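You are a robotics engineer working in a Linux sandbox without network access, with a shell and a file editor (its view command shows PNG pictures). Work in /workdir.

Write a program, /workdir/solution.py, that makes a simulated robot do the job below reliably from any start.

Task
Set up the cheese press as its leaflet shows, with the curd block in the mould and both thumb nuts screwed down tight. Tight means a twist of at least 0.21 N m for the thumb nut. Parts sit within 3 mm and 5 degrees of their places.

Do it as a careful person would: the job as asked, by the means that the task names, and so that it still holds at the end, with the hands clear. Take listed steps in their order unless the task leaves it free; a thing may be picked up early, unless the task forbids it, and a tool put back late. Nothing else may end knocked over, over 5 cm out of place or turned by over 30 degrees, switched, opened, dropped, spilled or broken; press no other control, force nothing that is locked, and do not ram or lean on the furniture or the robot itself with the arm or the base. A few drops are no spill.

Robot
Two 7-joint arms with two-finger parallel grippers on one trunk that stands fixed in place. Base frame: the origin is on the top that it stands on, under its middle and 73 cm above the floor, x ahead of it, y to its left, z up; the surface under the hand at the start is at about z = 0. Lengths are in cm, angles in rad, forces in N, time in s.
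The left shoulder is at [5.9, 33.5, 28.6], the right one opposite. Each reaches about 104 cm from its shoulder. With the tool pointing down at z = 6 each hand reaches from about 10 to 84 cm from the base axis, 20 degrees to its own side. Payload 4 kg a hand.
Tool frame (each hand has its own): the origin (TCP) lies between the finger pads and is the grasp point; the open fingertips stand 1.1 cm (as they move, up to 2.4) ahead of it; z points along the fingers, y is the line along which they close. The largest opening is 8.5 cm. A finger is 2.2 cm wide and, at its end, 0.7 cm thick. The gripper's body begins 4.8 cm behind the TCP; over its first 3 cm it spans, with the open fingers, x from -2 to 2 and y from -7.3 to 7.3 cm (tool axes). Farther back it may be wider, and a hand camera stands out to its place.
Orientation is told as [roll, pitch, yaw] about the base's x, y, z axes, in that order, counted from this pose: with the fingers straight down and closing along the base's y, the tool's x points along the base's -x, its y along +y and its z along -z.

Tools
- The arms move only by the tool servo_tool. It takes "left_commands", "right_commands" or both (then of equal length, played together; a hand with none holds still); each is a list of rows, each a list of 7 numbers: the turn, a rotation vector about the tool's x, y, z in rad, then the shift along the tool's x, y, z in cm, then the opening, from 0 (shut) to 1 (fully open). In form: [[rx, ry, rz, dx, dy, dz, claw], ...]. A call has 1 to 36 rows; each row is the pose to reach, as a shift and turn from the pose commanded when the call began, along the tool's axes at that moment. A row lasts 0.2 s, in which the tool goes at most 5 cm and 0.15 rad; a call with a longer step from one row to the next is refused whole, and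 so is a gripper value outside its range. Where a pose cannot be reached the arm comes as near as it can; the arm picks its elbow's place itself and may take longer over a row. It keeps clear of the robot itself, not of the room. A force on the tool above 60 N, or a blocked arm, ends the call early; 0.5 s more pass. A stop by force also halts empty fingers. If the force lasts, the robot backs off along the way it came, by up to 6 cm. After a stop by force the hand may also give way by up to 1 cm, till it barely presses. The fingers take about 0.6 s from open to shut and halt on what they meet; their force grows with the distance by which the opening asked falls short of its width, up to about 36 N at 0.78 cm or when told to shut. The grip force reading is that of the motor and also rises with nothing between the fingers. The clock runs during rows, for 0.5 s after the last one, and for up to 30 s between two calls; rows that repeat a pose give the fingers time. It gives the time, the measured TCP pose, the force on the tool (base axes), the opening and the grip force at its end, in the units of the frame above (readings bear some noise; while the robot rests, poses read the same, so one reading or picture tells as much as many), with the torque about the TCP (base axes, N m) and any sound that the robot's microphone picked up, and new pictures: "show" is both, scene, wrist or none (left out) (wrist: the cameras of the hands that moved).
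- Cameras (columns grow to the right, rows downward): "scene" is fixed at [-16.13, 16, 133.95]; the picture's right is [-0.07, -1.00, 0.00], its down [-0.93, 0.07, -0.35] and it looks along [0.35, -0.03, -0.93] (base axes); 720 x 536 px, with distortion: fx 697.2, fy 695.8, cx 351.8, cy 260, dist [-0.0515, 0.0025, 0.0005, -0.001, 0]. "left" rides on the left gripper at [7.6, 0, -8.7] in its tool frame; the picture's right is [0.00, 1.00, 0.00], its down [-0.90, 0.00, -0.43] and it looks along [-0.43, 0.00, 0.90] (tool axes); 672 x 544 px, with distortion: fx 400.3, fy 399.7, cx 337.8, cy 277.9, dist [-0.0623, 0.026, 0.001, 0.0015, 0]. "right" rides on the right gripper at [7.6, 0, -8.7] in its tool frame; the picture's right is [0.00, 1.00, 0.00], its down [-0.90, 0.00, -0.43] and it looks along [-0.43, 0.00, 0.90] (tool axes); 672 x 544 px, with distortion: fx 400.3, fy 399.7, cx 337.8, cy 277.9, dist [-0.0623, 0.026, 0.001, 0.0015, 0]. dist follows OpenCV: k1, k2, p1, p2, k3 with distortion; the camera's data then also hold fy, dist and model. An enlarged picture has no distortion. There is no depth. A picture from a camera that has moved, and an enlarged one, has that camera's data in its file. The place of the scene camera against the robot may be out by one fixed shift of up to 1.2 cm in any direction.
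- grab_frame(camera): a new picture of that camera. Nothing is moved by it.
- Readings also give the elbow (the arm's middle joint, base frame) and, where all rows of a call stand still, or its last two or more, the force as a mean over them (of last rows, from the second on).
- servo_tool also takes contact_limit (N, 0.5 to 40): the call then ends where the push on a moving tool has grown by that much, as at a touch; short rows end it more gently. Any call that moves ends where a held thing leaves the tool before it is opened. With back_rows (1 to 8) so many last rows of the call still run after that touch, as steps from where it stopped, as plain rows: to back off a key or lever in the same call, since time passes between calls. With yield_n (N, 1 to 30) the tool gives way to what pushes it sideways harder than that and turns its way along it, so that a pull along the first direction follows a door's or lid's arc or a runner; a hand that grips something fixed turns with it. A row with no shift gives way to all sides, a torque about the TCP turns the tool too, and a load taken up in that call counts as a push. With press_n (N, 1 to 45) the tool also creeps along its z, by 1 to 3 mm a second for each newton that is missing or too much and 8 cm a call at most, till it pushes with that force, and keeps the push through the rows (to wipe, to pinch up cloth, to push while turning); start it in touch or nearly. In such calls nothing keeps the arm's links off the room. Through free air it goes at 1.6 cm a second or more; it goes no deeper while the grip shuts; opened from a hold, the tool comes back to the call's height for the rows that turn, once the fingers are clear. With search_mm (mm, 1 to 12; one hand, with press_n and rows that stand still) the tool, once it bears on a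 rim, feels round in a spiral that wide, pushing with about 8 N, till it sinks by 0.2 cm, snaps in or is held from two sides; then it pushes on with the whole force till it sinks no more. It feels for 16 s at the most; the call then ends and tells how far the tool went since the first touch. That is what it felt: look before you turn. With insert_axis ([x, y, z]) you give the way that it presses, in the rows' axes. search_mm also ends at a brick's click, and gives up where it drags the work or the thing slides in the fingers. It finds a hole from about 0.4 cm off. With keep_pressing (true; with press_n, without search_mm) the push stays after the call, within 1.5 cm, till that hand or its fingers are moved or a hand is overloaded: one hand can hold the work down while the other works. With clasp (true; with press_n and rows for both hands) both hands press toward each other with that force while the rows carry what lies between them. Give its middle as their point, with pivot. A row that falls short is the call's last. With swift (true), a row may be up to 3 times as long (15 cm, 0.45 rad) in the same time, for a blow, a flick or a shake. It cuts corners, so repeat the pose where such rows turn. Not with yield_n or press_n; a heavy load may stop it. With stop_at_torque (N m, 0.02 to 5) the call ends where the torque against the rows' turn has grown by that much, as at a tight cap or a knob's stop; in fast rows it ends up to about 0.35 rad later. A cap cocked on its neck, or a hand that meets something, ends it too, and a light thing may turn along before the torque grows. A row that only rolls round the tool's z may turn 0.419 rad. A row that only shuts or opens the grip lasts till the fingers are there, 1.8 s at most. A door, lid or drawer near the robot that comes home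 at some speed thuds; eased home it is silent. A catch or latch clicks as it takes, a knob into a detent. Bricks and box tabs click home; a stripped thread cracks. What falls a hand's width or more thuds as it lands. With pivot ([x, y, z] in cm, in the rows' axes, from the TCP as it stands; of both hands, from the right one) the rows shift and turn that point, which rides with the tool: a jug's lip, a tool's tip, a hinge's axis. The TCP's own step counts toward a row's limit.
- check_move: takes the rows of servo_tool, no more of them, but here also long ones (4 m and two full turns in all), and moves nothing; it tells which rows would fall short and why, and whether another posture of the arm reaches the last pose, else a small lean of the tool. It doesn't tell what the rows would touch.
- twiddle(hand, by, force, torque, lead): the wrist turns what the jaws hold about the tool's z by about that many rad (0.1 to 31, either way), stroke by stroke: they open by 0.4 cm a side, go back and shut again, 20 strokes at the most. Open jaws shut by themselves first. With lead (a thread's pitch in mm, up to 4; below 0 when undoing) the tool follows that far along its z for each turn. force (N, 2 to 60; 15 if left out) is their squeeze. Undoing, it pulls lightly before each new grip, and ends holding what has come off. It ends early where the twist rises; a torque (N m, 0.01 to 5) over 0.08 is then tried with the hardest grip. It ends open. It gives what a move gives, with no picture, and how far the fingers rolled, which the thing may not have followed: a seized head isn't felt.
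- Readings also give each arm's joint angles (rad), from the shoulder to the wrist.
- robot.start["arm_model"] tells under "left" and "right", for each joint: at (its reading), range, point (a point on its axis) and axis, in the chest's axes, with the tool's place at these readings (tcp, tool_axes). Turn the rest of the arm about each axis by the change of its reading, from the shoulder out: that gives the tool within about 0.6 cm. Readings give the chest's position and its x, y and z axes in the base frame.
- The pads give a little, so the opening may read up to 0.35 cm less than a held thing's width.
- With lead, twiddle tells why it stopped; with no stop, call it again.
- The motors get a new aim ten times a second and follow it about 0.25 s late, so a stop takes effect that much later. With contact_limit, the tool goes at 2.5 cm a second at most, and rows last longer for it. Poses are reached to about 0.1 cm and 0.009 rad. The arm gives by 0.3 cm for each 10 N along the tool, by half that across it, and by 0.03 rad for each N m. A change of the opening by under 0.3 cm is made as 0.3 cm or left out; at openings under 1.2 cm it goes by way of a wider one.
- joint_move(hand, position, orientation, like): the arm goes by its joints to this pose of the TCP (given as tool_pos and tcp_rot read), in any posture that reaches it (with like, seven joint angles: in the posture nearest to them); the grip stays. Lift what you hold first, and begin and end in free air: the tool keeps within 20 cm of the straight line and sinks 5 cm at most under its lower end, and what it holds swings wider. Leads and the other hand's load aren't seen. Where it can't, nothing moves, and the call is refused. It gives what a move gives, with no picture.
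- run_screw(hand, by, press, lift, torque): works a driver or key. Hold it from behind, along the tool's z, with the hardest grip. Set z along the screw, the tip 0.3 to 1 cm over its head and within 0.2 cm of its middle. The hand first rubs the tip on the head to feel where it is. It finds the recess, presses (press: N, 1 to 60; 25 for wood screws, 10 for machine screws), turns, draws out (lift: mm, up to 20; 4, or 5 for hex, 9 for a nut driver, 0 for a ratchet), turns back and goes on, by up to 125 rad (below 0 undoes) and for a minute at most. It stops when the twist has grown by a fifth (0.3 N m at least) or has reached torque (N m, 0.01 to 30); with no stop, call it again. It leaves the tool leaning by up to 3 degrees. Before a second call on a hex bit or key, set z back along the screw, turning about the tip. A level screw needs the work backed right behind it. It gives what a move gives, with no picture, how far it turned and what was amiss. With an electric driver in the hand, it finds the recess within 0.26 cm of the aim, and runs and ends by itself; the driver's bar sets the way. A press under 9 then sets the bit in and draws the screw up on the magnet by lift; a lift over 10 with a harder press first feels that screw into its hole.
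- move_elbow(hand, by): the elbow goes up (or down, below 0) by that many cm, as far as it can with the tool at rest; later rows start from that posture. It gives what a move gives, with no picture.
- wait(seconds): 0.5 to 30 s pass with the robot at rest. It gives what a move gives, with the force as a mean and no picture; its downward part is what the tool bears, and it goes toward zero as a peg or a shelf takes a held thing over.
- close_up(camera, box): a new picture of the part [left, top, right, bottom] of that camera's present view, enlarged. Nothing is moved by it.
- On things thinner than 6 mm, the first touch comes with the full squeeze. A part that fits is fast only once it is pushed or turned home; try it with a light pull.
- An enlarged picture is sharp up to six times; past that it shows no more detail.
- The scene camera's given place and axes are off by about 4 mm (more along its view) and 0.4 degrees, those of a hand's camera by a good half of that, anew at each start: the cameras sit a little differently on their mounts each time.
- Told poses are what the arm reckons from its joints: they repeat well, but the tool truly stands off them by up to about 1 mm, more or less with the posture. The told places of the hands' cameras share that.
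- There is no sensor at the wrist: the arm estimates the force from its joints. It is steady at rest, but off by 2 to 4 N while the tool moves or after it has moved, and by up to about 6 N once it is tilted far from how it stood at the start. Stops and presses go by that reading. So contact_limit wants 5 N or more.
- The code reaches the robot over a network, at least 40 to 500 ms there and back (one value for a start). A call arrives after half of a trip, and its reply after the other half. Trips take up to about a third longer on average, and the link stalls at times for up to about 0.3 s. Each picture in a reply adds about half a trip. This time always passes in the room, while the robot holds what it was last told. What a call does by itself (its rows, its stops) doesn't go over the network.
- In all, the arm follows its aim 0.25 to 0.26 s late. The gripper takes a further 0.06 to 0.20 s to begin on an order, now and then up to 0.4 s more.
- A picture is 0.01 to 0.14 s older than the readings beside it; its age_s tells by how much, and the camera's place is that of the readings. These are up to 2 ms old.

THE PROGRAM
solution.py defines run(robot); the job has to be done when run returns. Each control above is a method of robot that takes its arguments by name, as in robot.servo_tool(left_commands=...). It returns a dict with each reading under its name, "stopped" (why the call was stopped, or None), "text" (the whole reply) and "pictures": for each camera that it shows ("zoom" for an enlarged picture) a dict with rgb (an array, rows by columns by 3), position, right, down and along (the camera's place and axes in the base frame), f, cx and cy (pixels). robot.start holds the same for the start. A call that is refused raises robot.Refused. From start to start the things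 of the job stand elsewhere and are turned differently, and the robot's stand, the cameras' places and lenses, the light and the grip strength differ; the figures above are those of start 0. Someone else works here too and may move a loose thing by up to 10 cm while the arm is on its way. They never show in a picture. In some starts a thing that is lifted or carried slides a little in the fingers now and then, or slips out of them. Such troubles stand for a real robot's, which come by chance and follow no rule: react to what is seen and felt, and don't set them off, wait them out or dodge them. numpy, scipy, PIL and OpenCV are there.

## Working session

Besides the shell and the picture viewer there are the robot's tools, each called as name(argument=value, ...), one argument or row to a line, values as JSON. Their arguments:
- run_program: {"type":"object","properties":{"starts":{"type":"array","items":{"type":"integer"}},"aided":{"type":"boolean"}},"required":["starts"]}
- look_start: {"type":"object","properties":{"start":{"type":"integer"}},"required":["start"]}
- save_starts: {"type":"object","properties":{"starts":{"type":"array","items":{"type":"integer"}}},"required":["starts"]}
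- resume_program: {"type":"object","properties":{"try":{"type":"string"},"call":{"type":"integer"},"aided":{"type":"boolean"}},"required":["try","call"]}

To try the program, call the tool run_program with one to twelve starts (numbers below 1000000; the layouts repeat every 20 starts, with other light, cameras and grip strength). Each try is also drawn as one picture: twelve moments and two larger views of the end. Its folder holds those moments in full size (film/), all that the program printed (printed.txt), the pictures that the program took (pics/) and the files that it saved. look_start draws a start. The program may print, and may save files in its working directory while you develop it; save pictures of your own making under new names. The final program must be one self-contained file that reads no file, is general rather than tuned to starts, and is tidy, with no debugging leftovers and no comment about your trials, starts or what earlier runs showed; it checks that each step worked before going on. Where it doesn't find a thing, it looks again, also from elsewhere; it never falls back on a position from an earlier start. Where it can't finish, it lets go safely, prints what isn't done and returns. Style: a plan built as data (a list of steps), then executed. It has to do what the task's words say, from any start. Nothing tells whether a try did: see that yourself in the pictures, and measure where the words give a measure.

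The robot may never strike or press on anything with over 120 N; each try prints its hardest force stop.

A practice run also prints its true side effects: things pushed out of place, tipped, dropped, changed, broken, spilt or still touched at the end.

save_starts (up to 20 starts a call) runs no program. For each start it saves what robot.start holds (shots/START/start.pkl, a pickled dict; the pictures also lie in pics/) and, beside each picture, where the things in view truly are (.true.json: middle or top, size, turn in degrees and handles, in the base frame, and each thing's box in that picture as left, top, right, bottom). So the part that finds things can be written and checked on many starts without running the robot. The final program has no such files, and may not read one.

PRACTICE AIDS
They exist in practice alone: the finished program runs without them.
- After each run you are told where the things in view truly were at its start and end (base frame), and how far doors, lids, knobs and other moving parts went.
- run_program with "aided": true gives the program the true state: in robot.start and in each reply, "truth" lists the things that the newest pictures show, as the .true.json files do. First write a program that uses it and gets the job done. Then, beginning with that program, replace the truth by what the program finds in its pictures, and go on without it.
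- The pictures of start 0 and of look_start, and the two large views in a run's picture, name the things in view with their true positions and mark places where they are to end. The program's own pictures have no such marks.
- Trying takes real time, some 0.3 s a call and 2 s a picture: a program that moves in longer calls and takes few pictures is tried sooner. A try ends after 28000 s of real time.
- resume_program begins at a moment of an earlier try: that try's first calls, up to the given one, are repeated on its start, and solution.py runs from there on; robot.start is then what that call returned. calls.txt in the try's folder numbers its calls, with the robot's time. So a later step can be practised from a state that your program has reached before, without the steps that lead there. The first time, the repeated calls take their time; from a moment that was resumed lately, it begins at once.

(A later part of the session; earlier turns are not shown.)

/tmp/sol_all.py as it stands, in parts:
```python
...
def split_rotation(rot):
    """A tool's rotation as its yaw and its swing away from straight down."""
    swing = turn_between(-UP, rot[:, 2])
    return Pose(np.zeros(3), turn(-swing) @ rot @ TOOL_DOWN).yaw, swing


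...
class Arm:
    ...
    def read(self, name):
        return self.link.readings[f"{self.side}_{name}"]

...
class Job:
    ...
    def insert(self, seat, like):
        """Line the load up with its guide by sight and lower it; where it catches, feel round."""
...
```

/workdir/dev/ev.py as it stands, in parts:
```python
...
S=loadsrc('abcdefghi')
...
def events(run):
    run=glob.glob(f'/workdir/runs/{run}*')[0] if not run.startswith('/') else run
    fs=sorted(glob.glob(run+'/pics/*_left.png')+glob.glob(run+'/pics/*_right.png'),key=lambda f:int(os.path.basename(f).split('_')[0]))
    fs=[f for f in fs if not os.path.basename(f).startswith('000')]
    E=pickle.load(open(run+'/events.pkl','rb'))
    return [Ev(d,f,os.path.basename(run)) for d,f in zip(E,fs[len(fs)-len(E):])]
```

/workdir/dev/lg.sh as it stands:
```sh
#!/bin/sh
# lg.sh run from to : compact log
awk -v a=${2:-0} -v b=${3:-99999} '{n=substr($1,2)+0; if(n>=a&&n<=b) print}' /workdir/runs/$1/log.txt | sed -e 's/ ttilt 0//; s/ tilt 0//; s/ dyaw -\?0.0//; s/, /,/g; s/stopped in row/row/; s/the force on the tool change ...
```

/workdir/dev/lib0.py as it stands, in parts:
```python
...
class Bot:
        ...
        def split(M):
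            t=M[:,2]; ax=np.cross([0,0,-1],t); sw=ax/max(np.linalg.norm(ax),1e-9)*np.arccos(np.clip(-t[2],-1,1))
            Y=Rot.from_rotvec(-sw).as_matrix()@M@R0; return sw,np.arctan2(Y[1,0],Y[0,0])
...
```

```bash
cd /workdir && python dev/rep.py 029 | cut -c1-420; grep -h "twist\|STOP twiddle" runs/029_start8/log.txt | cut -c1-150 | head -40; dev/lg.sh 029_start4 325 372 | grep -v "  base" | head -20
```

```text
029_start2 398 t1370 | 127:blocked-mould(0.31) 220:blocked-collar(2.61) | tw 13.0 8.7 6.3 3.7T 0.0T
029_start4 392 t1307 | 166:blocked-cross(0.32) 227:blocked-thumb(1.36) 327:!thumb:reach_nut thumb nut is not on its rod | tw 13.0 8.7 6.3 2.8T 0.0T
029_start6 445 t1378 | 209:!collar:take collar is not between fingers | tw 13.0 8.7 6.3 3.3T 0.4T
029_start8 1435 t6896 | 339: twiddle it turns too hard, or the strokes slip, at about 0.21 N m F [1.1, 0.5,  | tw 6.3 2.4T 6.3 2.5T 0.4T
029_start9 417 t1323 | 45:!whey:take left hand was stopped:  4 (left hand): held thing left tool; comm | tw 13.0 8.7 6.3 3.5T 0.2T
029_start10 355 t1211 |  | tw 13.0 8.7 6.3 2.6T 0.0T
[257 t643]  twist 13.0 (13.003, False)
[268 t719]  twist 13.0 (13.003, False)
[279 t780]  twist 8.7 (8.692, False)
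[299 t875]  twist 13.0 (13.003, False)
[311 t955]  twist 13.0 (13.003, False)
[323 t1017]  twist 8.7 (8.692, False)
[339 t1079]   STOP twiddle it turns too hard, or the strokes slip, at about 0.21 N m F [1.1, 0.5, 0.5]
[340 t1081]  twist 6.3 (5.585, False)
[351 t1134]  twist 6.3 (6.283, False)
[362 t1199]  twist 6.3 (6.283, False)
[373 t1261]  twist 6.3 (6.283, False)
[384 t1328]  twist 6.3 (6.283, False)
[392 t1367]  twist 6.3 (6.283, False)
[402 t1421]   STOP twiddle the twist at the wrist rose to the torque asked for F [-1.1, 0.7, 1.4]
[403 t1423]  twist 6.3 (5.236, True)
[413 t1477]   STOP twiddle the twist at the wrist rose to the torque asked for F [0.5, 0.2, 0.8]
[414 t1479]  twist 6.3 (4.747, True)
[422 t1540]  twist 6.3 (6.283, False)
[430 t1579]  twist 6.3 (6.283, False)
[441 t1636]  twist 6.3 (6.283, False)
[452 t1688]  twist 6.3 (6.283, False)
[463 t1745]  twist 6.3 (6.283, False)
[474 t1805]  twist 6.3 (6.283, False)
[484 t1869]   STOP twiddle the twist at the wrist rose to the torque asked for F [-0.1, 0.7, 1.9]
[485 t1871]  twist 6.3 (5.655, True)
[495 t1918]  twist 6.3 (6.283, False)
[518 t2018]  twist 6.3 (6.283, False)
[528 t2085]  twist 6.3 (6.283, False)
[539 t2140]  twist 6.3 (6.283, False)
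[549 t2208]  twist 6.3 (6.283, False)
[559 t2274]  twist 6.3 (6.283, False)
[567 t2332]  twist 6.3 (6.283, False)
[578 t2383]  twist 6.3 (6.283, False)
[588 t2431]  twist 6.3 (6.283, False)
[599 t2482]  twist 6.3 (6.283, False)
[609 t2518]   STOP twiddle the twist at the wrist rose to the torque asked for F [0.0, 1.6, 1.1]
[610 t2520]  twist 6.3 (0.297, True)
[617 t2558]  twist 6.3 (6.283, False)
[628 t2610]  twist 6.3 (6.283, False)
[639 t2660]  twist 6.3 (6.283, False)
[327 t1053] TROUBLE in reach_nut the thumb nut is not on its rod 0.35/74/0.12
[328 t1055]  hand freed
[337 t1073]  BASE again base at [35.6,9.0,2.5] err [0.13,0.02,-7.83] dyaw 0.2 0.75/782/0.12 +4
[346 t1097]  reach left thumb nut at [35.6,16.2,18.3] err [0.1,0.0,0.08] 0.79/77/0.02
[348 t1135]  twist 8.7 (8.692,False)
[357 t1158]  reach left thumb nut at [35.6,16.2,18.1] err [0.07,-0.0,0.01] 0.77/77/0.02
[366 t1179]  reach left thumb nut at [35.6,16.2,18.1] err [0.09,-0.02,0.01] 0.80/76/0.03
[368 t1215]  twist 6.3 (6.283,False)
```

```bash
cd /workdir && grep -h " take True" runs/029_start8/log.txt | cut -c1-50 | tr '\n' ';'; echo; for r in runs/02[4689]_*; do echo -n "$(basename $r):$(grep -h ' take True' $r/log.txt | tail -1 | awk '{print $7}') "; done; echo; ls runs/029_start8; cat > /tmp/v.py <<'E'
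import sys; sys.path.insert(0,'/workdir/dev')
from ev import *
import re
L=open('/workdir/runs/029_start8/log.txt').read().split('\n')
tw={int(l[1:].split(' ')[0]):l.split('twist ')[1] for l in L if '  twist ' in l}
E=[e for e in events('/workdir/runs/029_start8') if e.by=='reach_nut']
for e,n in list(zip(E,E[1:]))[:34]:
    N=sorted([t for t in e.truth if t['name']=='thumb nut'],key=lambda t:t['centre'][1])
    print(e.call,e.side[0],'y%.0f'%e.tool.pos[1],'yaw%.0f'%np.degrees(S.split_rotation(e.tool.rot)[0]),[(t['centre'][2],t['yaw']) for t in N],[v for c,v in tw.items() if e.call<c<n.call])
E
python /tmp/v.py
```

```text
[45 t141]  take True w 0.45 18.0 0.68/439/0.05 j3 ;[63 t180]  take True w 7.3 20.9 0.58/564/0.02 j3 -;[81 t218]  take True w 6.08 20.7 0.78/124/0.14 +4 ;[105 t269]  take True w 5.06 3.2 0.79/115/0.15 +2 ;[127 t321]  take True w 1.95 20.7 0.98/56/0.04 +1 ;[145 t357]  take True w 3.71 21.3 0.84/74/0.06 +2 ;[163 t396]  take True w 3.2 20.9 0.94/189/0.09 j3 ;[183 t440]  take True w 2.37 21.2 0.82/99/0.05 j3 ;[203 t487]  take True w 2.27 21.3 0.65/92/0.03 +1 ;[222 t526]  take True w 3.07 20.5 0.71/124/0.04 j3;[240 t561]  take True w 3.2 20.6 0.72/121/0.07 j3 ;
024_start0:36.0 024_start1:25.1 024_start11:23.8 024_start19:25.1 026_start11:23.9 026_start15:29.1 026_start16:26.4 026_start18:33.1 026_start3:29.1 026_start5:20.5 028_start15:28.5 028_start2:25.5 028_start4:35.5 028_start5:20.7 028_start6:26.9 028_start7:28.6 029_start10:40.9 029_start2:26.1 029_start4:35.5 029_start6:27.0 029_start8:20.6 029_start9:24.4 
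calls.txt
events.pkl
film
film.png
log.txt
pics
printed.txt
solution.py
252 l y7 yaw150 [(18.8, 44.0), (18.8, 60.0)] ['13.0 (13.003, False)']
263 l y7 yaw150 [(18.5, 20.0), (18.8, 60.0)] ['13.0 (13.003, False)']
274 l y7 yaw150 [(18.2, -10.0), (18.8, 60.0)] ['8.7 (8.692, False)']
285 l y7 yaw135 [(18.1, -151.0), (18.8, 60.0)] []
294 l y21 yaw150 [(18.1, -151.0), (18.8, 60.0)] ['13.0 (13.003, False)']
306 l y21 yaw165 [(18.1, -151.0), (18.5, 36.0)] ['13.0 (13.003, False)']
318 l y21 yaw-135 [(18.1, -151.0), (18.2, 6.0)] ['8.7 (8.692, False)']
328 l y21 yaw165 [(18.1, -151.0), (18.1, -134.0)] []
335 l y21 yaw165 [(18.1, -151.0), (18.1, -134.0)] ['6.3 (5.585, False)']
347 l y7 yaw135 [(18.1, -151.0), (17.9, -143.0)] ['6.3 (6.283, False)']
357 l y21 yaw-135 [(18.0, 44.0), (17.9, -143.0)] ['6.3 (6.283, False)']
368 l y7 yaw135 [(18.0, 44.0), (17.9, -146.0)] ['6.3 (6.283, False)']
379 l y21 yaw-135 [(18.0, 44.0), (17.9, -146.0)] ['6.3 (6.283, False)']
387 l y7 yaw150 [(18.0, 44.0), (17.9, -148.0)] ['6.3 (6.283, False)']
398 l y21 yaw-135 [(18.0, 44.0), (17.9, -148.0)] ['6.3 (5.236, True)']
409 l y7 yaw135 [(18.0, 44.0), (17.9, -150.0)] ['6.3 (4.747, True)']
417 l y21 yaw45 [(18.0, 44.0), (17.9, -150.0)] ['6.3 (6.283, False)']
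425 l y7 yaw150 [(18.0, 44.0), (17.9, -152.0)] ['6.3 (6.283, False)']
436 l y21 yaw-135 [(18.0, 44.0), (17.9, -152.0)] ['6.3 (6.283, False)']
447 l y7 yaw135 [(18.0, 44.0), (17.9, -154.0)] ['6.3 (6.283, False)']
458 l y21 yaw-135 [(18.0, 44.0), (17.9, -154.0)] ['6.3 (6.283, False)']
469 l y7 yaw135 [(18.0, 44.0), (17.9, -155.0)] ['6.3 (6.283, False)']
480 l y21 yaw-135 [(18.0, 44.0), (17.9, -155.0)] ['6.3 (5.655, True)']
490 l y7 yaw135 [(18.0, 44.0), (17.9, -157.0)] ['6.3 (6.283, False)']
513 l y21 yaw45 [(18.0, 44.0), (17.9, -157.0)] ['6.3 (6.283, False)']
523 l y7 yaw135 [(18.0, 44.0), (17.9, -159.0)] ['6.3 (6.283, False)']
534 l y21 yaw-135 [(18.0, 44.0), (17.9, -159.0)] ['6.3 (6.283, False)']
544 l y7 yaw135 [(18.0, 44.0), (17.9, -161.0)] ['6.3 (6.283, False)']
554 l y21 yaw45 [(18.0, 44.0), (17.9, -161.0)] ['6.3 (6.283, False)']
562 l y7 yaw135 [(18.0, 44.0), (17.9, -163.0)] ['6.3 (6.283, False)']
573 l y21 yaw-135 [(18.0, 44.0), (17.9, -163.0)] ['6.3 (6.283, False)']
583 l y7 yaw135 [(18.0, 44.0), (17.9, -164.0)] ['6.3 (6.283, False)']
594 l y21 yaw-135 [(18.0, 43.0), (17.9, -164.0)] ['6.3 (6.283, False)']
605 l y7 yaw135 [(18.0, 43.0), (17.9, -165.0)] ['6.3 (0.297, True)']
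```

```bash
cd /workdir && sed -n 335,340p runs/029_start8/calls.txt; for r in runs/028_start{2,4,7,15} runs/029_start{2,6,9,10}; do echo "$(basename $r): $(awk '/CHOOSE/{for(i=1;i<=NF;i++) if($i=="left"||$i=="right") s=substr($i,1,1)} / take True/{printf "%s%s ", s, $7}' $r/log.txt)"; done
cat > solution.py <<'E'
import numpy as np
def run(robot):
    S='left'
    def sv(rows,**k): return robot.servo_tool(**{S+'_commands':rows},**k)
    def nut():
        t=robot.grab_frame(camera=S).get('truth',[]); return [(x['centre'][2],x['yaw']) for x in sorted([x for x in t if x['name']=='thumb nut'],key=lambda x:x['centre'][1])]
    def show(tag,r): print(tag,'Tz',r[S+'_wrist_torque'],'F',r[S+'_force'],'w',r[S+'_grip_width'],r[S+'_grasp_force'],'yaw %.2f'%r[S+'_tcp_rot'][2],(r['stopped'] or '')[:40])
    r=sv([[0,0,0,0,0,0,.5]]*3); show('open',r); print(r[S+'_joint angles'],nut())
    for stroke in range(9):
        sv([[0,0,0,0,0,0,0]]*2)
        for k in range(3 if stroke>=4 else 1):
            n=1 if stroke>=4 else 3
            r=sv([[0,0,.2*(i+1),0,0,0,0] for i in range(2*n)]+[[0,0,.4*n,0,0,0,0]]*2)
            if stroke>=3: show(f'{stroke}.{k}',r)
        r=sv([[0,0,0,0,0,0,.5]]*3); print('   open Tz',r[S+'_wrist_torque'][2],nut())
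        sv([[0,0,-.4*(i+1),0,0,0.024*(stroke<5),.5] for i in range(3)])
E
```

```text
335 1040.2 s grab_frame
336 1041.7 s servo_tool
337 1044.5 s servo_tool
338 1045.5 s servo_tool
339 1079.3 s twiddle
340 1081.1 s servo_tool
028_start2: l23.1 l20.2 r26.0 l26.3 l25.7 r5.5 r25.6 r25.6 r25.7 r25.8 r26.3 l26.0 l25.5 
028_start4: l31.4 r35.9 r36.0 r35.4 r4.0 r35.7 r35.1 r35.5 r36.0 r35.9 l36.0 l35.7 l35.5 
028_start7: l25.0 r29.0 r28.7 r28.7 r4.3 r28.6 r28.8 r28.6 r28.8 r29.4 r29.2 r28.2 l28.7 l28.6 
028_start15: l26.1 l28.8 l28.7 r4.6 r28.9 r29.1 r28.4 r28.8 l28.7 l28.9 r28.5 
029_start2: l23.2 l22.5 r25.8 r25.7 r4.6 r25.8 r26.0 r25.5 r26.0 r26.2 l25.7 l26.1 
029_start6: l22.9 l26.6 l26.0 l26.2 l4.1 l26.5 l27.3 l26.8 l26.8 l26.9 l27.2 l26.9 l27.0 
029_start9: l20.2 l23.6 l23.0 l5.1 l24.5 l23.6 l23.8 l23.9 l23.7 l23.4 l24.0 l24.4 
029_start10: l37.2 l40.7 l40.9 l4.6 l40.8 l40.7 l40.6 l40.5 l40.5 l40.9 l40.9 
```

resume_program(
  try="runs/029_start8",
  call=338,
  aided=true,
)

```text
start 8: the program ran to its end; ended at 1119 s after 57 calls; force stops 0; side effects: none; picture: runs/030_start8/film.png
truly, at the start (base frame, cm): whey dish middle [44.5, 34.0, 1.9], turned -90.0 degrees; draining stand middle [22.8, 35.9, 2.2], turned -33.0 degrees; cheese mould middle [48.3, -6.8, 3.8], turned -146.0 degrees; curd block middle [43.4, -16.4, 3.0], turned 116.0 degrees; mould lid middle [37.3, -1.6, 2.4], turned -63.0 degrees; pressing block middle [34.3, -16.1, 3.0], turned -63.0 degrees; cross bar middle [25.5, 14.0, 3.0], turned -90.0 degrees; spacer collar middle [30.1, 10.5, 1.6], turned -130.0 degrees; spacer collar middle [29.5, -6.5, 1.6], turned -90.0 degrees; thumb nut middle [16.1, -5.0, 0.8], turned -2.0 degrees; thumb nut middle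 [26.9, -12.6, 1.8], turned 29.0 degrees; cheese press base middle [40.5, 14.0, 10.3], turned -90.0 degrees; cheese press leaflet middle [64.5, 14.0, 13.3], turned -90.0 degrees; blue work board middle [37.0, 14.0, 1.1], turned -90.0 degrees; lid middle [66.5, 56.0, 16.7], turned -90.0 degrees; teal t-shirt middle [38.8, -31.1, 3.2], its own corners (two of the hem, then the upper outer ends) [[30.9, -31.5, 0.1], [38.1, -30.7, 0.1], [43.7, -40.9, 0.1], [33.3, -23.4, 0.1]], the middle of its top edge [47.2, -33.3, 0.5], 20% lying open
truly, at the end (base frame, cm): whey dish middle [40.6, 13.9, 4.9], turned -90.0 degrees; draining stand middle [40.6, 14.1, 5.6], turned -109.0 degrees; cheese mould middle [40.5, 14.1, 7.6], turned -146.0 degrees; mould lid middle [40.5, 14.1, 10.3], turned -33.0 degrees; pressing block middle [40.6, 14.1, 12.5], turned 177.0 degrees; cross bar middle [40.4, 14.1, 15.2], turned -90.0 degrees; spacer collar middle [40.5, 6.9, 16.7], turned -133.0 degrees; spacer collar middle [40.5, 21.2, 16.6], turned -33.0 degrees; thumb nut middle [40.5, 6.8, 18.1], turned -151.0 degrees; thumb nut middle [40.5, 21.2, 17.9], turned -170.0 degrees; cheese press base middle [40.5, 14.0, 10.3], turned -90.0 degrees; blue work board middle [37.0, 14.0, 1.1], turned -90.0 degrees; cheese press leaflet middle [64.5, 14.0, 13.3], turned -90.0 degrees; teal t-shirt middle [38.8, -31.1, 3.2], its own corners (two of the hem, then the upper outer ends) [[30.9, -31.5, 0.1], [38.1, -30.7, 0.1], [43.7, -40.9, 0.1], [33.3, -23.4, 0.1]], the middle of its top edge [47.2, -33.3, 0.5], 20% lying open; lid middle [66.5, -28.0, 16.7], turned -90.0 degrees; lid middle [66.5, 56.0, 16.7], turned -90.0 degrees
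open Tz [0.23, 0.23, 0.15] F [0.7, 0.4, 2.2] w 4.29 0.1 yaw 2.88 
[-0.29, 0.37, -0.806, 1.908, 0.316, 0.995, -0.396] [(18.1, -151.0), (18.1, -134.0)]
   open Tz 0.06 [(18.1, -151.0), (18.0, 157.0)]
   open Tz 0.22 [(18.1, -151.0), (18.0, 87.0)]
   open Tz 0.12 [(18.1, -151.0), (18.0, 20.0)]
3.0 Tz [0.19, 0.14, 0.04] F [0.8, 0.0, 0.8] w 3.07 20.8 yaw 1.68 
   open Tz 0.04 [(18.1, -151.0), (18.0, -39.0)]
4.0 Tz [-0.05, 0.08, 0.21] F [-0.2, 0.4, 0.6] w 3.07 21.0 yaw 2.48 
4.1 Tz [0.1, -0.04, 0.07] F [0.4, 1.2, 1.2] w 3.07 20.3 yaw 2.08 
4.2 Tz [-0.08, 0.1, -0.02] F [0.0, 1.1, 0.7] w 3.07 21.2 yaw 1.68 
   open Tz -0.08 [(18.1, -151.0), (17.9, -99.0)]
5.0 Tz [0.17, 0.23, 0.08] F [2.8, -1.8, 0.1] w 3.07 20.8 yaw 2.48 
5.1 Tz [0.03, 0.05, 0.15] F [1.5, -4.1, 1.5] w 3.07 20.9 yaw 2.08 
5.2 Tz [0.03, 0.16, 0.23] F [1.7, -3.2, 2.3] w 3.14 20.1 yaw 1.68 
   open Tz -0.02 [(18.1, -151.0), (17.9, -157.0)]
6.0 Tz [0.37, 0.06, 0.11] F [0.2, -0.5, 1.6] w 3.14 20.3 yaw 2.49 
6.1 Tz [0.34, -0.05, -0.04] F [1.1, -0.6, 1.4] w 3.14 20.8 yaw 2.08 
6.2 Tz [0.35, -0.22, 0.06] F [-0.4, 0.3, 1.4] w 3.2 20.5 yaw 1.68 
   open Tz 0.02 [(18.1, -151.0), (17.9, -170.0)]
7.0 Tz [0.35, 0.05, 0.03] F [-1.6, -5.3, 1.1] w 3.14 20.7 yaw 2.49 
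7.1 Tz [-0.04, -0.02, -0.21] F [-1.4, -0.9, 0.9] w 3.14 21.1 yaw 2.07 
7.2 Tz [-0.04, -0.29, 0.11] F [-2.5, 1.3, 2.2] w 3.2 21.0 yaw 1.68 
   open Tz 0.11 [(18.1, -151.0), (17.9, -170.0)]
8.0 Tz [0.15, -0.14, 0.14] F [-1.9, -3.8, 1.1] w 3.14 20.1 yaw 2.48 
8.1 Tz [-0.03, 0.02, 0.05] F [-2.0, -1.4, 2.2] w 3.14 20.8 yaw 2.07 
8.2 Tz [0.22, 0.0, 0.05] F [-1.1, 2.2, 1.4] w 3.2 20.4 yaw 1.68 
   open Tz -0.06 [(18.1, -151.0), (17.9, -170.0)]
```

```bash
cd /workdir && cat > solution.py <<'E'
import numpy as np
def run(robot):
    S='left'
    def sv(rows,**k): return robot.servo_tool(**{S+'_commands':rows},**k)
    def nut():
        t=robot.grab_frame(camera=S).get('truth',[]); return [x['yaw'] for x in sorted([x for x in t if x['name']=='thumb nut'],key=lambda x:x['centre'][1])]
    def tz(n=16):
        R=[robot.wait(seconds=0.5) for _ in range(n)]; t=np.array([r[S+'_wrist_torque'][2] for r in R])
        return '%.2f+-%.2f w%.2f yaw%.3f'%(t.mean(),t.std(),R[-1][S+'_grip_width'],np.mean([r[S+'_tcp_rot'][2] for r in R]))
    r=sv([[0,0,0,0,0,0,.5]]*3); print('open',tz()); print('wait10',[robot.wait(seconds=10)[S+'_wrist_torque'][2] for _ in range(5)]); print(robot.wait(seconds=1)['text'][:900])
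    for stroke in range(7):
        sv([[0,0,0,0,0,0,0]]*2)
        if stroke<5:
            sv([[0,0,.2*(i+1),0,0,0,0] for i in range(6)])
            if stroke>=3: print(stroke,tz(),nut())
            back=1.2
        else:
            step=0.2 if stroke==5 else 0.07
            for k in range(8):
                sv([[0,0,step/2,0,0,0,0],[0,0,step,0,0,0,0]]); print(stroke,k,tz(),nut())
            back=8*step
        r=sv([[0,0,0,0,0,0,.5]]*3)
        if stroke>=4: print('   open',tz(),nut())
        sv([[0,0,-back/4*(i+1),0,0,0.024*(stroke<5),.5] for i in range(4)])
E
```

```text
(no output)
```

resume_program(
  try="runs/029_start8",
  call=338,
  aided=true,
)

```text
start 8: the program ran to its end; ended at 1549 s after 422 calls; force stops 0; side effects: none; picture: runs/031_start8/film.png
truly, at the start (base frame, cm): whey dish middle [44.5, 34.0, 1.9], turned -90.0 degrees; draining stand middle [22.8, 35.9, 2.2], turned -33.0 degrees; cheese mould middle [48.3, -6.8, 3.8], turned -146.0 degrees; curd block middle [43.4, -16.4, 3.0], turned 116.0 degrees; mould lid middle [37.3, -1.6, 2.4], turned -63.0 degrees; pressing block middle [34.3, -16.1, 3.0], turned -63.0 degrees; cross bar middle [25.5, 14.0, 3.0], turned -90.0 degrees; spacer collar middle [30.1, 10.5, 1.6], turned -130.0 degrees; spacer collar middle [29.5, -6.5, 1.6], turned -90.0 degrees; thumb nut middle [16.1, -5.0, 0.8], turned -2.0 degrees; thumb nut middle [26.9, -12.6, 1.8], turned 29.0 degrees; cheese press base middle [40.5, 14.0, 10.3], turned -90.0 degrees; cheese press leaflet middle [64.5, 14.0, 13.3], turned -90.0 degrees; blue work board middle [37.0, 14.0, 1.1], turned -90.0 degrees; lid middle [66.5, 56.0, 16.7], turned -90.0 degrees; teal t-shirt middle [38.8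, -31.1, 3.2], its own corners (two of the hem, then the upper outer ends) [[30.9, -31.5, 0.1], [38.1, -30.7, 0.1], [43.7, -40.9, 0.1], [33.3, -23.4, 0.1]], the middle of its top edge [47.2, -33.3, 0.5], 20% lying open
truly, at the end (base frame, cm): whey dish middle [40.5, 14.0, 4.9], turned -90.0 degrees; draining stand middle [40.6, 14.1, 5.6], turned -109.0 degrees; cheese mould middle [40.5, 14.1, 7.6], turned -146.0 degrees; mould lid middle [40.5, 14.1, 10.3], turned -33.0 degrees; pressing block middle [40.6, 14.1, 12.5], turned 177.0 degrees; cross bar middle [40.4, 14.1, 15.2], turned -90.0 degrees; spacer collar middle [40.5, 6.9, 16.7], turned -134.0 degrees; spacer collar middle [40.5, 21.3, 16.6], turned -33.0 degrees; thumb nut middle [40.5, 6.9, 18.1], turned -151.0 degrees; thumb nut middle [40.5, 21.3, 17.9], turned -168.0 degrees; cheese press base middle [40.5, 14.1, 10.3], turned -90.0 degrees; blue work board middle [37.0, 14.0, 1.1], turned -90.0 degrees; cheese press leaflet middle [64.5, 14.0, 13.3], turned -90.0 degrees; teal t-shirt middle [38.8, -31.1, 3.2], its own corners (two of the hem, then the upper outer ends) [[30.9, -31.5, 0.1], [38.1, -30.7, 0.1], [43.7, -40.9, 0.1], [33.3, -23.4, 0.1]], the middle of its top edge [47.2, -33.3, 0.5], 20% lying open; lid middle [66.5, -28.0, 16.7], turned -90.0 degrees
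open 0.16+-0.01 w4.29 yaw2.880
wait10 [0.16, 0.16, 0.16, 0.15, 0.15]
time: 1119.0
left_tool_pos: [40.49, 21.26, 20.05]
left_tcp_rot: [0.0, 0.0, 2.88]
left_force: [0.3, 0.7, 2.1]
left_mean force: [0.5, 0.61, 2.15]
left_wrist_torque: [0.17, 0.18, 0.15]
left_grip_width: 4.29
left_grasp_force: 0.1
left_joint angles: [-0.29, 0.37, -0.806, 1.908, 0.316, 0.995, -0.396]
left_elbow: [19.9, 37.9, 68.0]
right_tool_pos: [30.04, -38.05, 36.02]
right_tcp_rot: [0.0, 0.007, 1.573]
right_force: [-0.7, 1.2, -1.8]
right_mean force: [-0.69, 1.04, -1.76]
right_wrist_torque: [-0.14, -0.24, -0.08]
right_grip_width: 3.46
right_grasp_force: 0.1
right_joint angles: [-0.344, -0.159, -0.115, 1.829, -0.01, 1.47, -1.337]
right_elbow: [-0.5, -31.2, 70.1]
chest position: [-0.0, -0.0, 28.57]
chest axes: [[1.0, 0.0, 0.0], [0.0, 1.0, 0.0], [0.0, 0.0, 1.0]]
3 0.07+-0.02 w3.07 yaw1.674 [-151.0, -39.0]
4 0.04+-0.02 w3.07 yaw1.674 [-151.0, -99.0]
   open -0.07+-0.01 w4.22 yaw1.674 [-151.0, -99.0]
5 0 0.10+-0.02 w3.07 yaw2.681 [-151.0, -101.0]
5 1 0.01+-0.02 w3.07 yaw2.476 [-151.0, -113.0]
5 2 0.12+-0.01 w3.07 yaw2.281 [-151.0, -124.0]
5 3 0.09+-0.04 w3.07 yaw2.079 [-151.0, -136.0]
5 4 -0.07+-0.03 w3.07 yaw1.878 [-151.0, -147.0]
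5 5 -0.02+-0.03 w3.07 yaw1.682 [-151.0, -158.0]
5 6 0.20+-0.03 w3.14 yaw1.482 [-151.0, -168.0]
5 7 0.04+-0.01 w3.20 yaw1.279 [-151.0, -168.0]
   open -0.02+-0.00 w4.22 yaw1.279 [-151.0, -168.0]
6 0 -0.04+-0.04 w3.20 yaw2.808 [-151.0, -168.0]
6 1 -0.11+-0.03 w3.20 yaw2.737 [-151.0, -168.0]
6 2 0.17+-0.01 w3.17 yaw2.665 [-151.0, -168.0]
6 3 -0.01+-0.03 w3.14 yaw2.595 [-151.0, -168.0]
6 4 0.27+-0.03 w3.14 yaw2.533 [-151.0, -168.0]
6 5 0.19+-0.02 w3.17 yaw2.461 [-151.0, -168.0]
6 6 0.01+-0.02 w3.17 yaw2.391 [-151.0, -168.0]
6 7 0.18+-0.02 w3.20 yaw2.320 [-151.0, -168.0]
   open 0.06+-0.01 w4.22 yaw2.320 [-151.0, -168.0]
```

```bash
cd /workdir && ls && wc -l src/*.py dev/*.py && cat build.sh
```

```text
__pycache__
build.sh
dev
pics
runs
shots
solution.py
src
start0
   103 src/a_head.py
   114 src/b_shapes.py
   189 src/c_view.py
    70 src/d_parts.py
   138 src/e_find.py
   188 src/f_arm.py
   146 src/g_plan.py
   195 src/h_scene.py
   393 src/i_job.py
    41 src/j_run.py
    28 dev/colstat.py
    27 dev/common.py
    16 dev/data.py
    25 dev/dims.py
    27 dev/dims2.py
    34 dev/dims3.py
    25 dev/ev.py
    67 dev/lib0.py
    14 dev/mont.py
    76 dev/probe.py
    20 dev/rep.py
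     4 dev/show_survey.py
     4 dev/sub.py
    16 dev/sv.py
    15 dev/t_bias.py
    13 dev/t_bias2.py
    16 dev/t_bias3.py
    13 dev/t_find1.py
    35 dev/t_find2.py
    23 dev/t_hand.py
    31 dev/t_plan.py
    15 dev/t_rod.py
    14 dev/t_show.py
    14 dev/t_slid.py
    18 dev/t_slid2.py
    10 dev/t_stack.py
    11 dev/t_survey.py
    21 dev/t_tint.py
    31 dev/t_tip.py
    13 dev/t_why.py
    18 dev/truth.py
  2271 total
#!/bin/sh
cd /workdir
if [ "$1" = final ]; then cat src/*.py > solution.py; else cat src/*.py dev/probe.py $2 > solution.py; fi
python -m py_compile solution.py && wc -l solution.py
```

```bash
cd /workdir && cat src/i_job.py
```

```text
# -------------------------------------------------------------------------------------- the job

TRIES = 8
TOUCH = 6.0
TORQUE = 0.32
FIRM = 3.5
HELD = (0.05, 0.1, 0.15, 1e-4, 1e-4, 0.005)
FEELERS = [vec(x, y, 0) for x, y in ((0, 0), (0.15, 0), (-0.15, 0), (0, 0.15), (0, -0.15), (0.33, 0), (-0.33, 0))]
LOOKOUTS = (
    {"left": (high_pose(33, 54, -90), high_pose(33, 34, -90)), "right": (high_pose(33, -28, 90), high_pose(33, -8, 90))},
    {"left": (high_pose(48, 40, 180), high_pose(45, 20, 90)), "right": (high_pose(48, -15, 180), high_pose(45, -5, -90))},
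)


def poses_over(arm, point):
    """Poses from which a hand's camera sees a point from three sides."""
    away = unit((point - arm.shoulder) * (1, 1, 0))
    for yaw in np.radians((-90, 170, 70)) * arm.handed:
        rot = tool_rotation(yaw)
        upright = Pose(vec(*point[:2], 27) + 2 * rot[:, 0], rot)
        yield upright if arm.strain(upright) < 1 else Pose(upright.pos - 9 * away, turn(0.3 * np.cross(away, UP)) @ rot)


class Job:
    """The actions that the steps of the plan name. One arm works while the other stands aside."""

    def __init__(self, robot):
        self.link = Link(robot)
        self.arms = [Arm(self.link, side) for side in PARKED]
        self.arm, self.scene, self.shunned = self.arms[0], None, []
        self.part = self.load = self.grip = self.in_hand = self.taken_from = None

    # -- moving and looking

    def travel(self, goal):
        """Take the working hand to a pose, crossing as low as the things on the way allow."""
        arm = self.arm
        here, room = arm.pose, self.scene.room(but=self.load)
        load = self.load.kind.at(self.in_hand).skin(0.8) if self.load else None

        def corners(height):
            return [arm.raised(end, height) for end in (here, goal)]

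        def gap(way):
            gaps = [room.gaps(pose, max(arm.opening, arm.width), load) for pose in way]
            return min(min(hard.min(), soft + 1.5) for hard, soft in gaps)

        def cost(height):
            first, last = corners(height)
            across = [first, *arm.route(first, [last], 2.0)]
            slopes = arm.route(here, [first], 2.0) + arm.route(last, [goal], 2.0)
            strain = max(map(arm.strain, across))
            return (0.02 * height + 2 * max(0, 2.3 - gap(across)) + 4 * max(0, 0.5 - gap(slopes))
                    + 2 * max(0, strain - 0.9) + 10 * max(0, strain - 1.1))

        if here.near(goal, 1.0, 0.1):
            arm.go(goal)
        else:
            arm.go(*corners(min(np.arange(min(here.pos[2], goal.pos[2]), HIGH + 2.5, 2.5), key=cost)), goal)
        arm.settle(goal)

    def park(self):
        arm, goal = self.arm, self.arm.parked
        if not arm.pose.near(goal, 2, 0.2):
            if self.scene:
                self.travel(goal)
            else:
                arm.go(arm.raised(arm.pose, HIGH), goal)
        if abs(arm.read("joint angles")[2]) > 0.6:
            arm.unfold(goal)

    def work_with(self, arm):
        """Move the other arm out of the way; also straighten an elbow that has wandered."""
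        if arm is not self.arm or abs(arm.read("joint angles")[2]) > 0.9:
            self.park()
        self.arm = arm

    def look_from(self, lookouts):
        views = []
        for arm in self.arms:
            for pose in lookouts[arm.side]:
                self.work_with(arm)
                arm.go(arm.raised(arm.pose, HIGH), pose)
                views.append(arm.look())
        return views

    def look_over(self, arm, point):
        self.work_with(arm)
        room, views = self.scene.room(), []
        for pose in poses_over(arm, point):
            if arm.strain(pose) < 1.2 and room.gaps(pose, arm.opening)[0].min() > 2:
                self.travel(pose)
                views.append(arm.look())
        return views

    def find(self, kind, views, but=None):
        """The pose of a part in the views; while they do not show it, more are taken and added to them."""
        lookouts = list(LOOKOUTS)
        while True:
            found = self.scene.bench.search(kind, views, self.scene.bodies(but))
            if found:
                return found.body.pose
            if not lookouts:
                raise Trouble(f"the {kind.name} was not found")
            views += self.look_from(lookouts.pop(0))

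    def find_again(self, part, seat):
        """Look for a part on the press, then round its last place, then everywhere."""
        scene = self.scene
        if scene.follow_on_press(part, seat, scene.base.views):
            return
        arm = min(self.arms, key=lambda arm: abs(norm(part.middle - arm.shoulder) - 48) - 8 * (arm is self.arm))
        views = scene.base.views + self.look_over(arm, part.middle)
        if not scene.follow(part, views, reach=22):
            views += self.look_from(LOOKOUTS[0])
            part.pose, part.views = self.find(part.kind, views, but=part), views

    # -- handling one part

    def choose(self, part, seat):
        """A transfer into the seat, or else one to a free spot from where that is easier; and which it is."""
        kind, room = part.kind, self.scene.room(but=part)
        home = self.scene.home(seat).shifted(UP * seat.drop)

        def plan(pose, target):
            return plan_transfer(self.arms, kind, pose, [target], room, self.shunned)

        direct = plan(part.pose, home)
        if direct.arm:
            return direct, True
        spots = list(self.scene.free_spots(part, 2))
        relays = [(spot, home) for spot in spots]
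        tipped = [(self.scene.bench.resting(kind, spot, axis), spot) for spot in spots for axis in compass(8) * kind.rolls]
        for options in (relays, tipped):
            pairs = [(plan(part.pose, stage), stage, goal) for stage, goal in options]
            costs = [first.cost + plan(stage, goal).cost if first.arm else np.inf for first, stage, goal in pairs]
            if min(costs, default=np.inf) < np.inf:
                return pairs[np.argmin(costs)][0], False
        raise Trouble(f"no hand can take the {kind.name} where it lies")

    def holds(self):
        width = self.grip.width
        return max(0.5 * width, width - 0.45) < self.arm.width < width + 0.3 and self.arm.read("grasp_force") > 1.5

    def close_on(self, grip):
        for squeeze in grip.squeezes:
            self.arm.set_opening(grip.width - squeeze)
            if self.arm.read("grasp_force") > FIRM:
                return
            self.arm.set_opening(grip.width + 0.4)

    def take(self, part, transfer):
        """Grip a part and lift it. Gives False if it no longer lies as the transfer was planned."""
        arm, kind, grip = transfer.arm, part.kind, transfer.grip
        self.work_with(arm)
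        arm.opening = min(grip.width + grip.room, MAX_OPENING)
        self.shunned.append((arm.side, transfer.start @ transfer.grasp))
        self.travel((transfer.start @ transfer.grasp).backed(HOVER))
        view = arm.look()
        if not self.scene.follow(part, [view]):
            raise Trouble(f"the {kind.name} is not where it was")
        self.scene.refresh(view, but=part)
        start = same_pose_near(kind, part.pose, transfer.start)
        tool = start @ transfer.grasp
        if not start.near(transfer.start, 1.0, 0.2) or np.isinf(self.scene.room(but=part).crowding(tool, arm.opening)):
            self.shunned.pop()
            return False
        arm.go(tool.backed(kind.height + 1))
        arm.feel(tool, 0.25, TOUCH + 2)
        if not arm.pose.near(tool, 0.3, 0.05):
            raise Trouble(f"the fingers met something on their way to the {kind.name}")
        arm.settle(tool)
        seen = fit(part.body, [arm.look()], self.scene.bodies(but=part), FLAT, 0.5)
        shift = kind.middle(seen.body.pose) - part.middle
        if seen.score < CONVINCING or norm(shift) > 0.5:
            raise Trouble(f"the {kind.name} is not between the fingers")
        self.close_on(grip)
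        shift = shift * (seen.score > CLEAR) + tool.pos - arm.pose.pos
        self.in_hand = transfer.grasp.inverse().shifted(shift @ tool.rot * (1, 0, 1))
        self.load, self.grip, self.taken_from, part.views = part, grip, start, []
        if not self.holds():
            raise Trouble(f"the {kind.name} was not gripped well")
        arm.go(tool.shifted(UP * 3), step=1.0)
        self.shunned.pop()
        return True

    def heading(self):
        """A level frame at the tool, with y the way the fingers close."""
        tool = self.arm.pose
        return level(tool.pos, np.arctan2(-tool.rot[0, 1], tool.rot[1, 1]))

    def watch_load(self):
        """Take a picture and measure in it how far the load has slid down in the hand."""
        part, view, tool = self.load, self.arm.look(), self.arm.pose
        held, others = tool @ self.in_hand, self.scene.bodies(but=part)
        fits = [fit(part.kind.at(held.shifted(-UP * slide)), [view], others, HELD, 0.35, self.heading()) for slide in (0, 0.5, 1)]
        seen = fits[np.argmax([seen.score for seen in fits] - vec(0, 0.06, 0.12))]
        if not self.holds() or seen.score < CONVINCING:
            raise Trouble(f"the {part.kind.name} has slipped")
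        slide = held.pos[2] - seen.body.pose.pos[2]
        part.pose = held.shifted(-UP * slide * (slide > 0.2))
        self.in_hand = tool.inverse() @ part.pose
        return view

    def tool_for(self, target):
        return target @ self.in_hand.inverse()

    def lower(self, target, entry):
        """Lower the load gently from a height over its target; gives how far it stayed above it."""
        tool = self.tool_for(target)
        if self.arm.strain(tool) > 1.2 or self.scene.room(but=self.load).gaps(tool, self.arm.width)[0].min() < -0.15:
            raise Trouble(f"the {self.load.kind.name} sits badly in the hand")
        self.arm.go(tool.shifted(UP * entry), step=1.0)
        self.arm.settle(tool.shifted(UP * entry))
        self.arm.feel(tool, 0.1, TOUCH)
        return self.arm.pose.pos[2] - tool.pos[2]

    def let_go(self):
        arm, part = self.arm, self.load
        part.pose, self.load = arm.pose @ self.in_hand, None
        arm.set_opening(self.grip.width + self.grip.release)
        arm.go(arm.pose.backed(HOVER), step=1.5)

    def put_down(self, target):
        self.travel(self.tool_for(target).shifted(UP * 3))
        self.watch_load()
        self.lower(target.shifted(UP * 0.03), 1.3)
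        self.let_go()

    def insert(self, seat, like):
        """Line the load up with its guide by sight and lower it; where it catches, feel round."""
        scene, part, entry = self.scene, self.load, seat.mouth - seat.height - seat.drop

        def target():
            return same_pose_near(part.kind, scene.home(seat), like).shifted(UP * seat.drop)

        for feeler in FEELERS:
            over = self.tool_for(target()).shifted(UP * (entry + 4))
            self.travel(min((over.shifted(side * over.rot[:, 1]) for side in (seat.aside, -seat.aside)), key=self.arm.strain))
            scene.follow_press(self.watch_load(), seat)
            aim = target().shifted(self.heading().rot @ feeler)
            if self.lower(aim, entry + 1) < min(entry / 2, 0.5):
                return self.let_go()
            self.arm.go(self.tool_for(aim).shifted(UP * (entry + 4)), step=0.5)
        raise Trouble(f"the {part.kind.name} does not go in")

    def confirm(self, part, seat):
        """Check by sight that a part sits in its seat."""
        scene, view = self.scene, self.arm.look()
        part.pose = scene.home(seat)
        scene.follow_press(view, seat)
        part.pose = home = scene.home(seat)
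        if not scene.follow_seated(part, view) or not part.pose.near(home, 0.35, 0.1):
            raise Trouble(f"the {part.kind.name} is not in its place")
        part.seat = seat

    def free_hand(self):
        """Set down whatever is held, and back away."""
        arm, part = self.arm, self.load
        if part and self.holds():
            room, grip, held = self.scene.room(but=part), self.grip, arm.pose @ self.in_hand
            places = [pose for spot in self.scene.free_spots(part, 3) for axis in (UP, held.axis)
                      for pose in same_poses(part.kind, self.scene.bench.resting(part.kind, spot, axis))]
            _, target = easiest(arm, self.in_hand.inverse(), places, [grip.width + grip.release], room)
            self.put_down(target or self.taken_from)
        elif part:
            part.pose, self.load = self.scene.bench.resting(part.kind, level((arm.pose @ self.in_hand).pos), UP), None
            arm.set_opening(arm.width + 1.5)
        arm.move(arm.pose.backed(5), step=1.0)

    # -- the nuts

    def reach_nut(self, nut):
        """Bring open jaws round a nut on its rod, in line with the rod."""
        scene, grip = self.scene, GRIPS[NUT]
        transfer = plan_transfer(self.arms, NUT, nut.pose, [nut.pose], scene.room(but=nut), [], leans=[0])
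        if not transfer.arm:
            raise Trouble("no hand can turn the thumb nut")
        self.work_with(transfer.arm)
        self.arm.opening = grip.width + grip.room
        self.travel((transfer.start @ transfer.grasp).backed(5))
        view = self.arm.look()
        scene.follow_press(view, nut.seat)
        guess = scene.home(nut.seat).at_height(nut.pose.pos[2])
        seen = fit(NUT.at(guess), [view], scene.bodies(but=nut), (0.02, 0.02, 0.5, 1e-3, 1e-3, 1e-3), 0.7)
        if seen.score < CONVINCING:
            raise Trouble("the thumb nut is not on its rod")
        nut.pose = guess if seen.body.pose.near(guess, 0.35, 1) else guess.at_height(seen.body.pose.pos[2])
        tool = Pose(nut.pose.pos, transfer.start.rot) @ transfer.grasp
        self.arm.go(tool.backed(2))
        self.arm.feel(tool, 0.2, TOUCH + 2)
        self.arm.settle(tool)

    def twist(self, nut, angle):
        """Screw a nut down by an angle or until it is tight; gives the angle turned, and whether it is tight."""
        arm = self.arm
        reply = self.link.call("twiddle", hand=arm.side, by=float(angle), force=15, torque=TORQUE, lead=10 * PITCH)
        arm.opening, rolled = arm.width, abs(reply["fingers rolled"])
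        nut.pose = nut.pose.shifted(-UP * PITCH * rolled / (2 * np.pi))
        arm.go(arm.pose.backed(5), step=1.0)
        return rolled, "torque" in (reply["stopped"] or "")

    # -- the steps

    def survey(self, kinds):
        for arm in self.arms:
            arm.go(arm.raised(arm.pose, HIGH))
            arm.unfold(arm.parked)
        views = []
        for lookouts in LOOKOUTS:
            views += self.look_from(lookouts)
            found = find_bench(views)
            if found:
                break
        else:
            raise Trouble("the base of the press was not found")
        self.scene = scene = Scene(*found)
        for arm in self.arms[::-1]:
            views += self.look_over(arm, scene.base.pose.pos)
            scene.move_base(calibrate(scene.base.body, [view for view in views if view.eye is arm.eye], arm.eye).pose)
        for kind in kinds:
            scene.add(Part(kind, self.find(kind, views), list(views)))

    def stack(self, kind, seat):
        """Bring a part into its seat, by way of a free spot where one grasp cannot do it."""
        if self.part:
            self.find_again(self.part, seat)
        self.part = part = self.part or self.scene.loose(kind)
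        for _ in range(TRIES):
            if part.seat:
                self.part = None
                return
            transfer, direct = self.choose(part, seat)
            if not self.take(part, transfer):
                continue
            if direct:
                self.insert(seat, transfer.target)
                self.confirm(part, seat)
            else:
                self.put_down(transfer.target)
        raise Trouble(f"the {kind.name} could not be brought to its place")

    def run_down(self, seat, height):
        """Screw a nut down until it is just short of its final height, so that the bar stays level."""
        nut = self.scene.seated(seat)
        for _ in range(TRIES):
            self.reach_nut(nut)
            angle = (nut.pose.pos[2] - self.scene.base.pose.pos[2] - height) / PITCH * 2 * np.pi
            if angle < 1 or self.twist(nut, min(angle, 13))[1]:
                return self.arm.go(self.arm.pose.at_height(nut.pose.pos[2] + 8), step=1.0)
        raise Trouble("the thumb nut does not run down its rod")

    def tighten(self, seats, height):
        """Tighten the nuts in turn until neither gives any more, at the height or below it."""
        firm = 0
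        for seat in seats * TRIES:
            nut = self.scene.seated(seat)
            self.reach_nut(nut)
            rolled, tight = self.twist(nut, 2 * np.pi)
            if tight and nut.pose.pos[2] - self.scene.base.pose.pos[2] > height:
                raise Trouble("a thumb nut binds before it is down")
            firm = firm + 1 if tight and rolled < 0.5 else int(tight)
            if firm == len(seats):
                return
        raise Trouble("the thumb nuts do not come tight")

    def stand_clear(self):
        self.park()

    def recover(self):
        """After a trouble: empty the hand, and look again for the base."""
        self.free_hand()
        if self.scene:
            self.scene.find_base(self.look_over(self.arm, self.scene.base.pose.pos))

    def perform(self, step):
        for attempt in range(TRIES):
            try:
                if attempt:
                    self.recover()
                return step.action(self, *step.arguments)
            except Trouble as trouble:
                print(f"{step.name}: {trouble}")
        raise Trouble(f"{TRIES} tries failed")

    def give_up(self):
        for action in (self.free_hand, self.park):
            try:
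                action()
            except Trouble as trouble:
                print(f"While standing clear: {trouble}")
```

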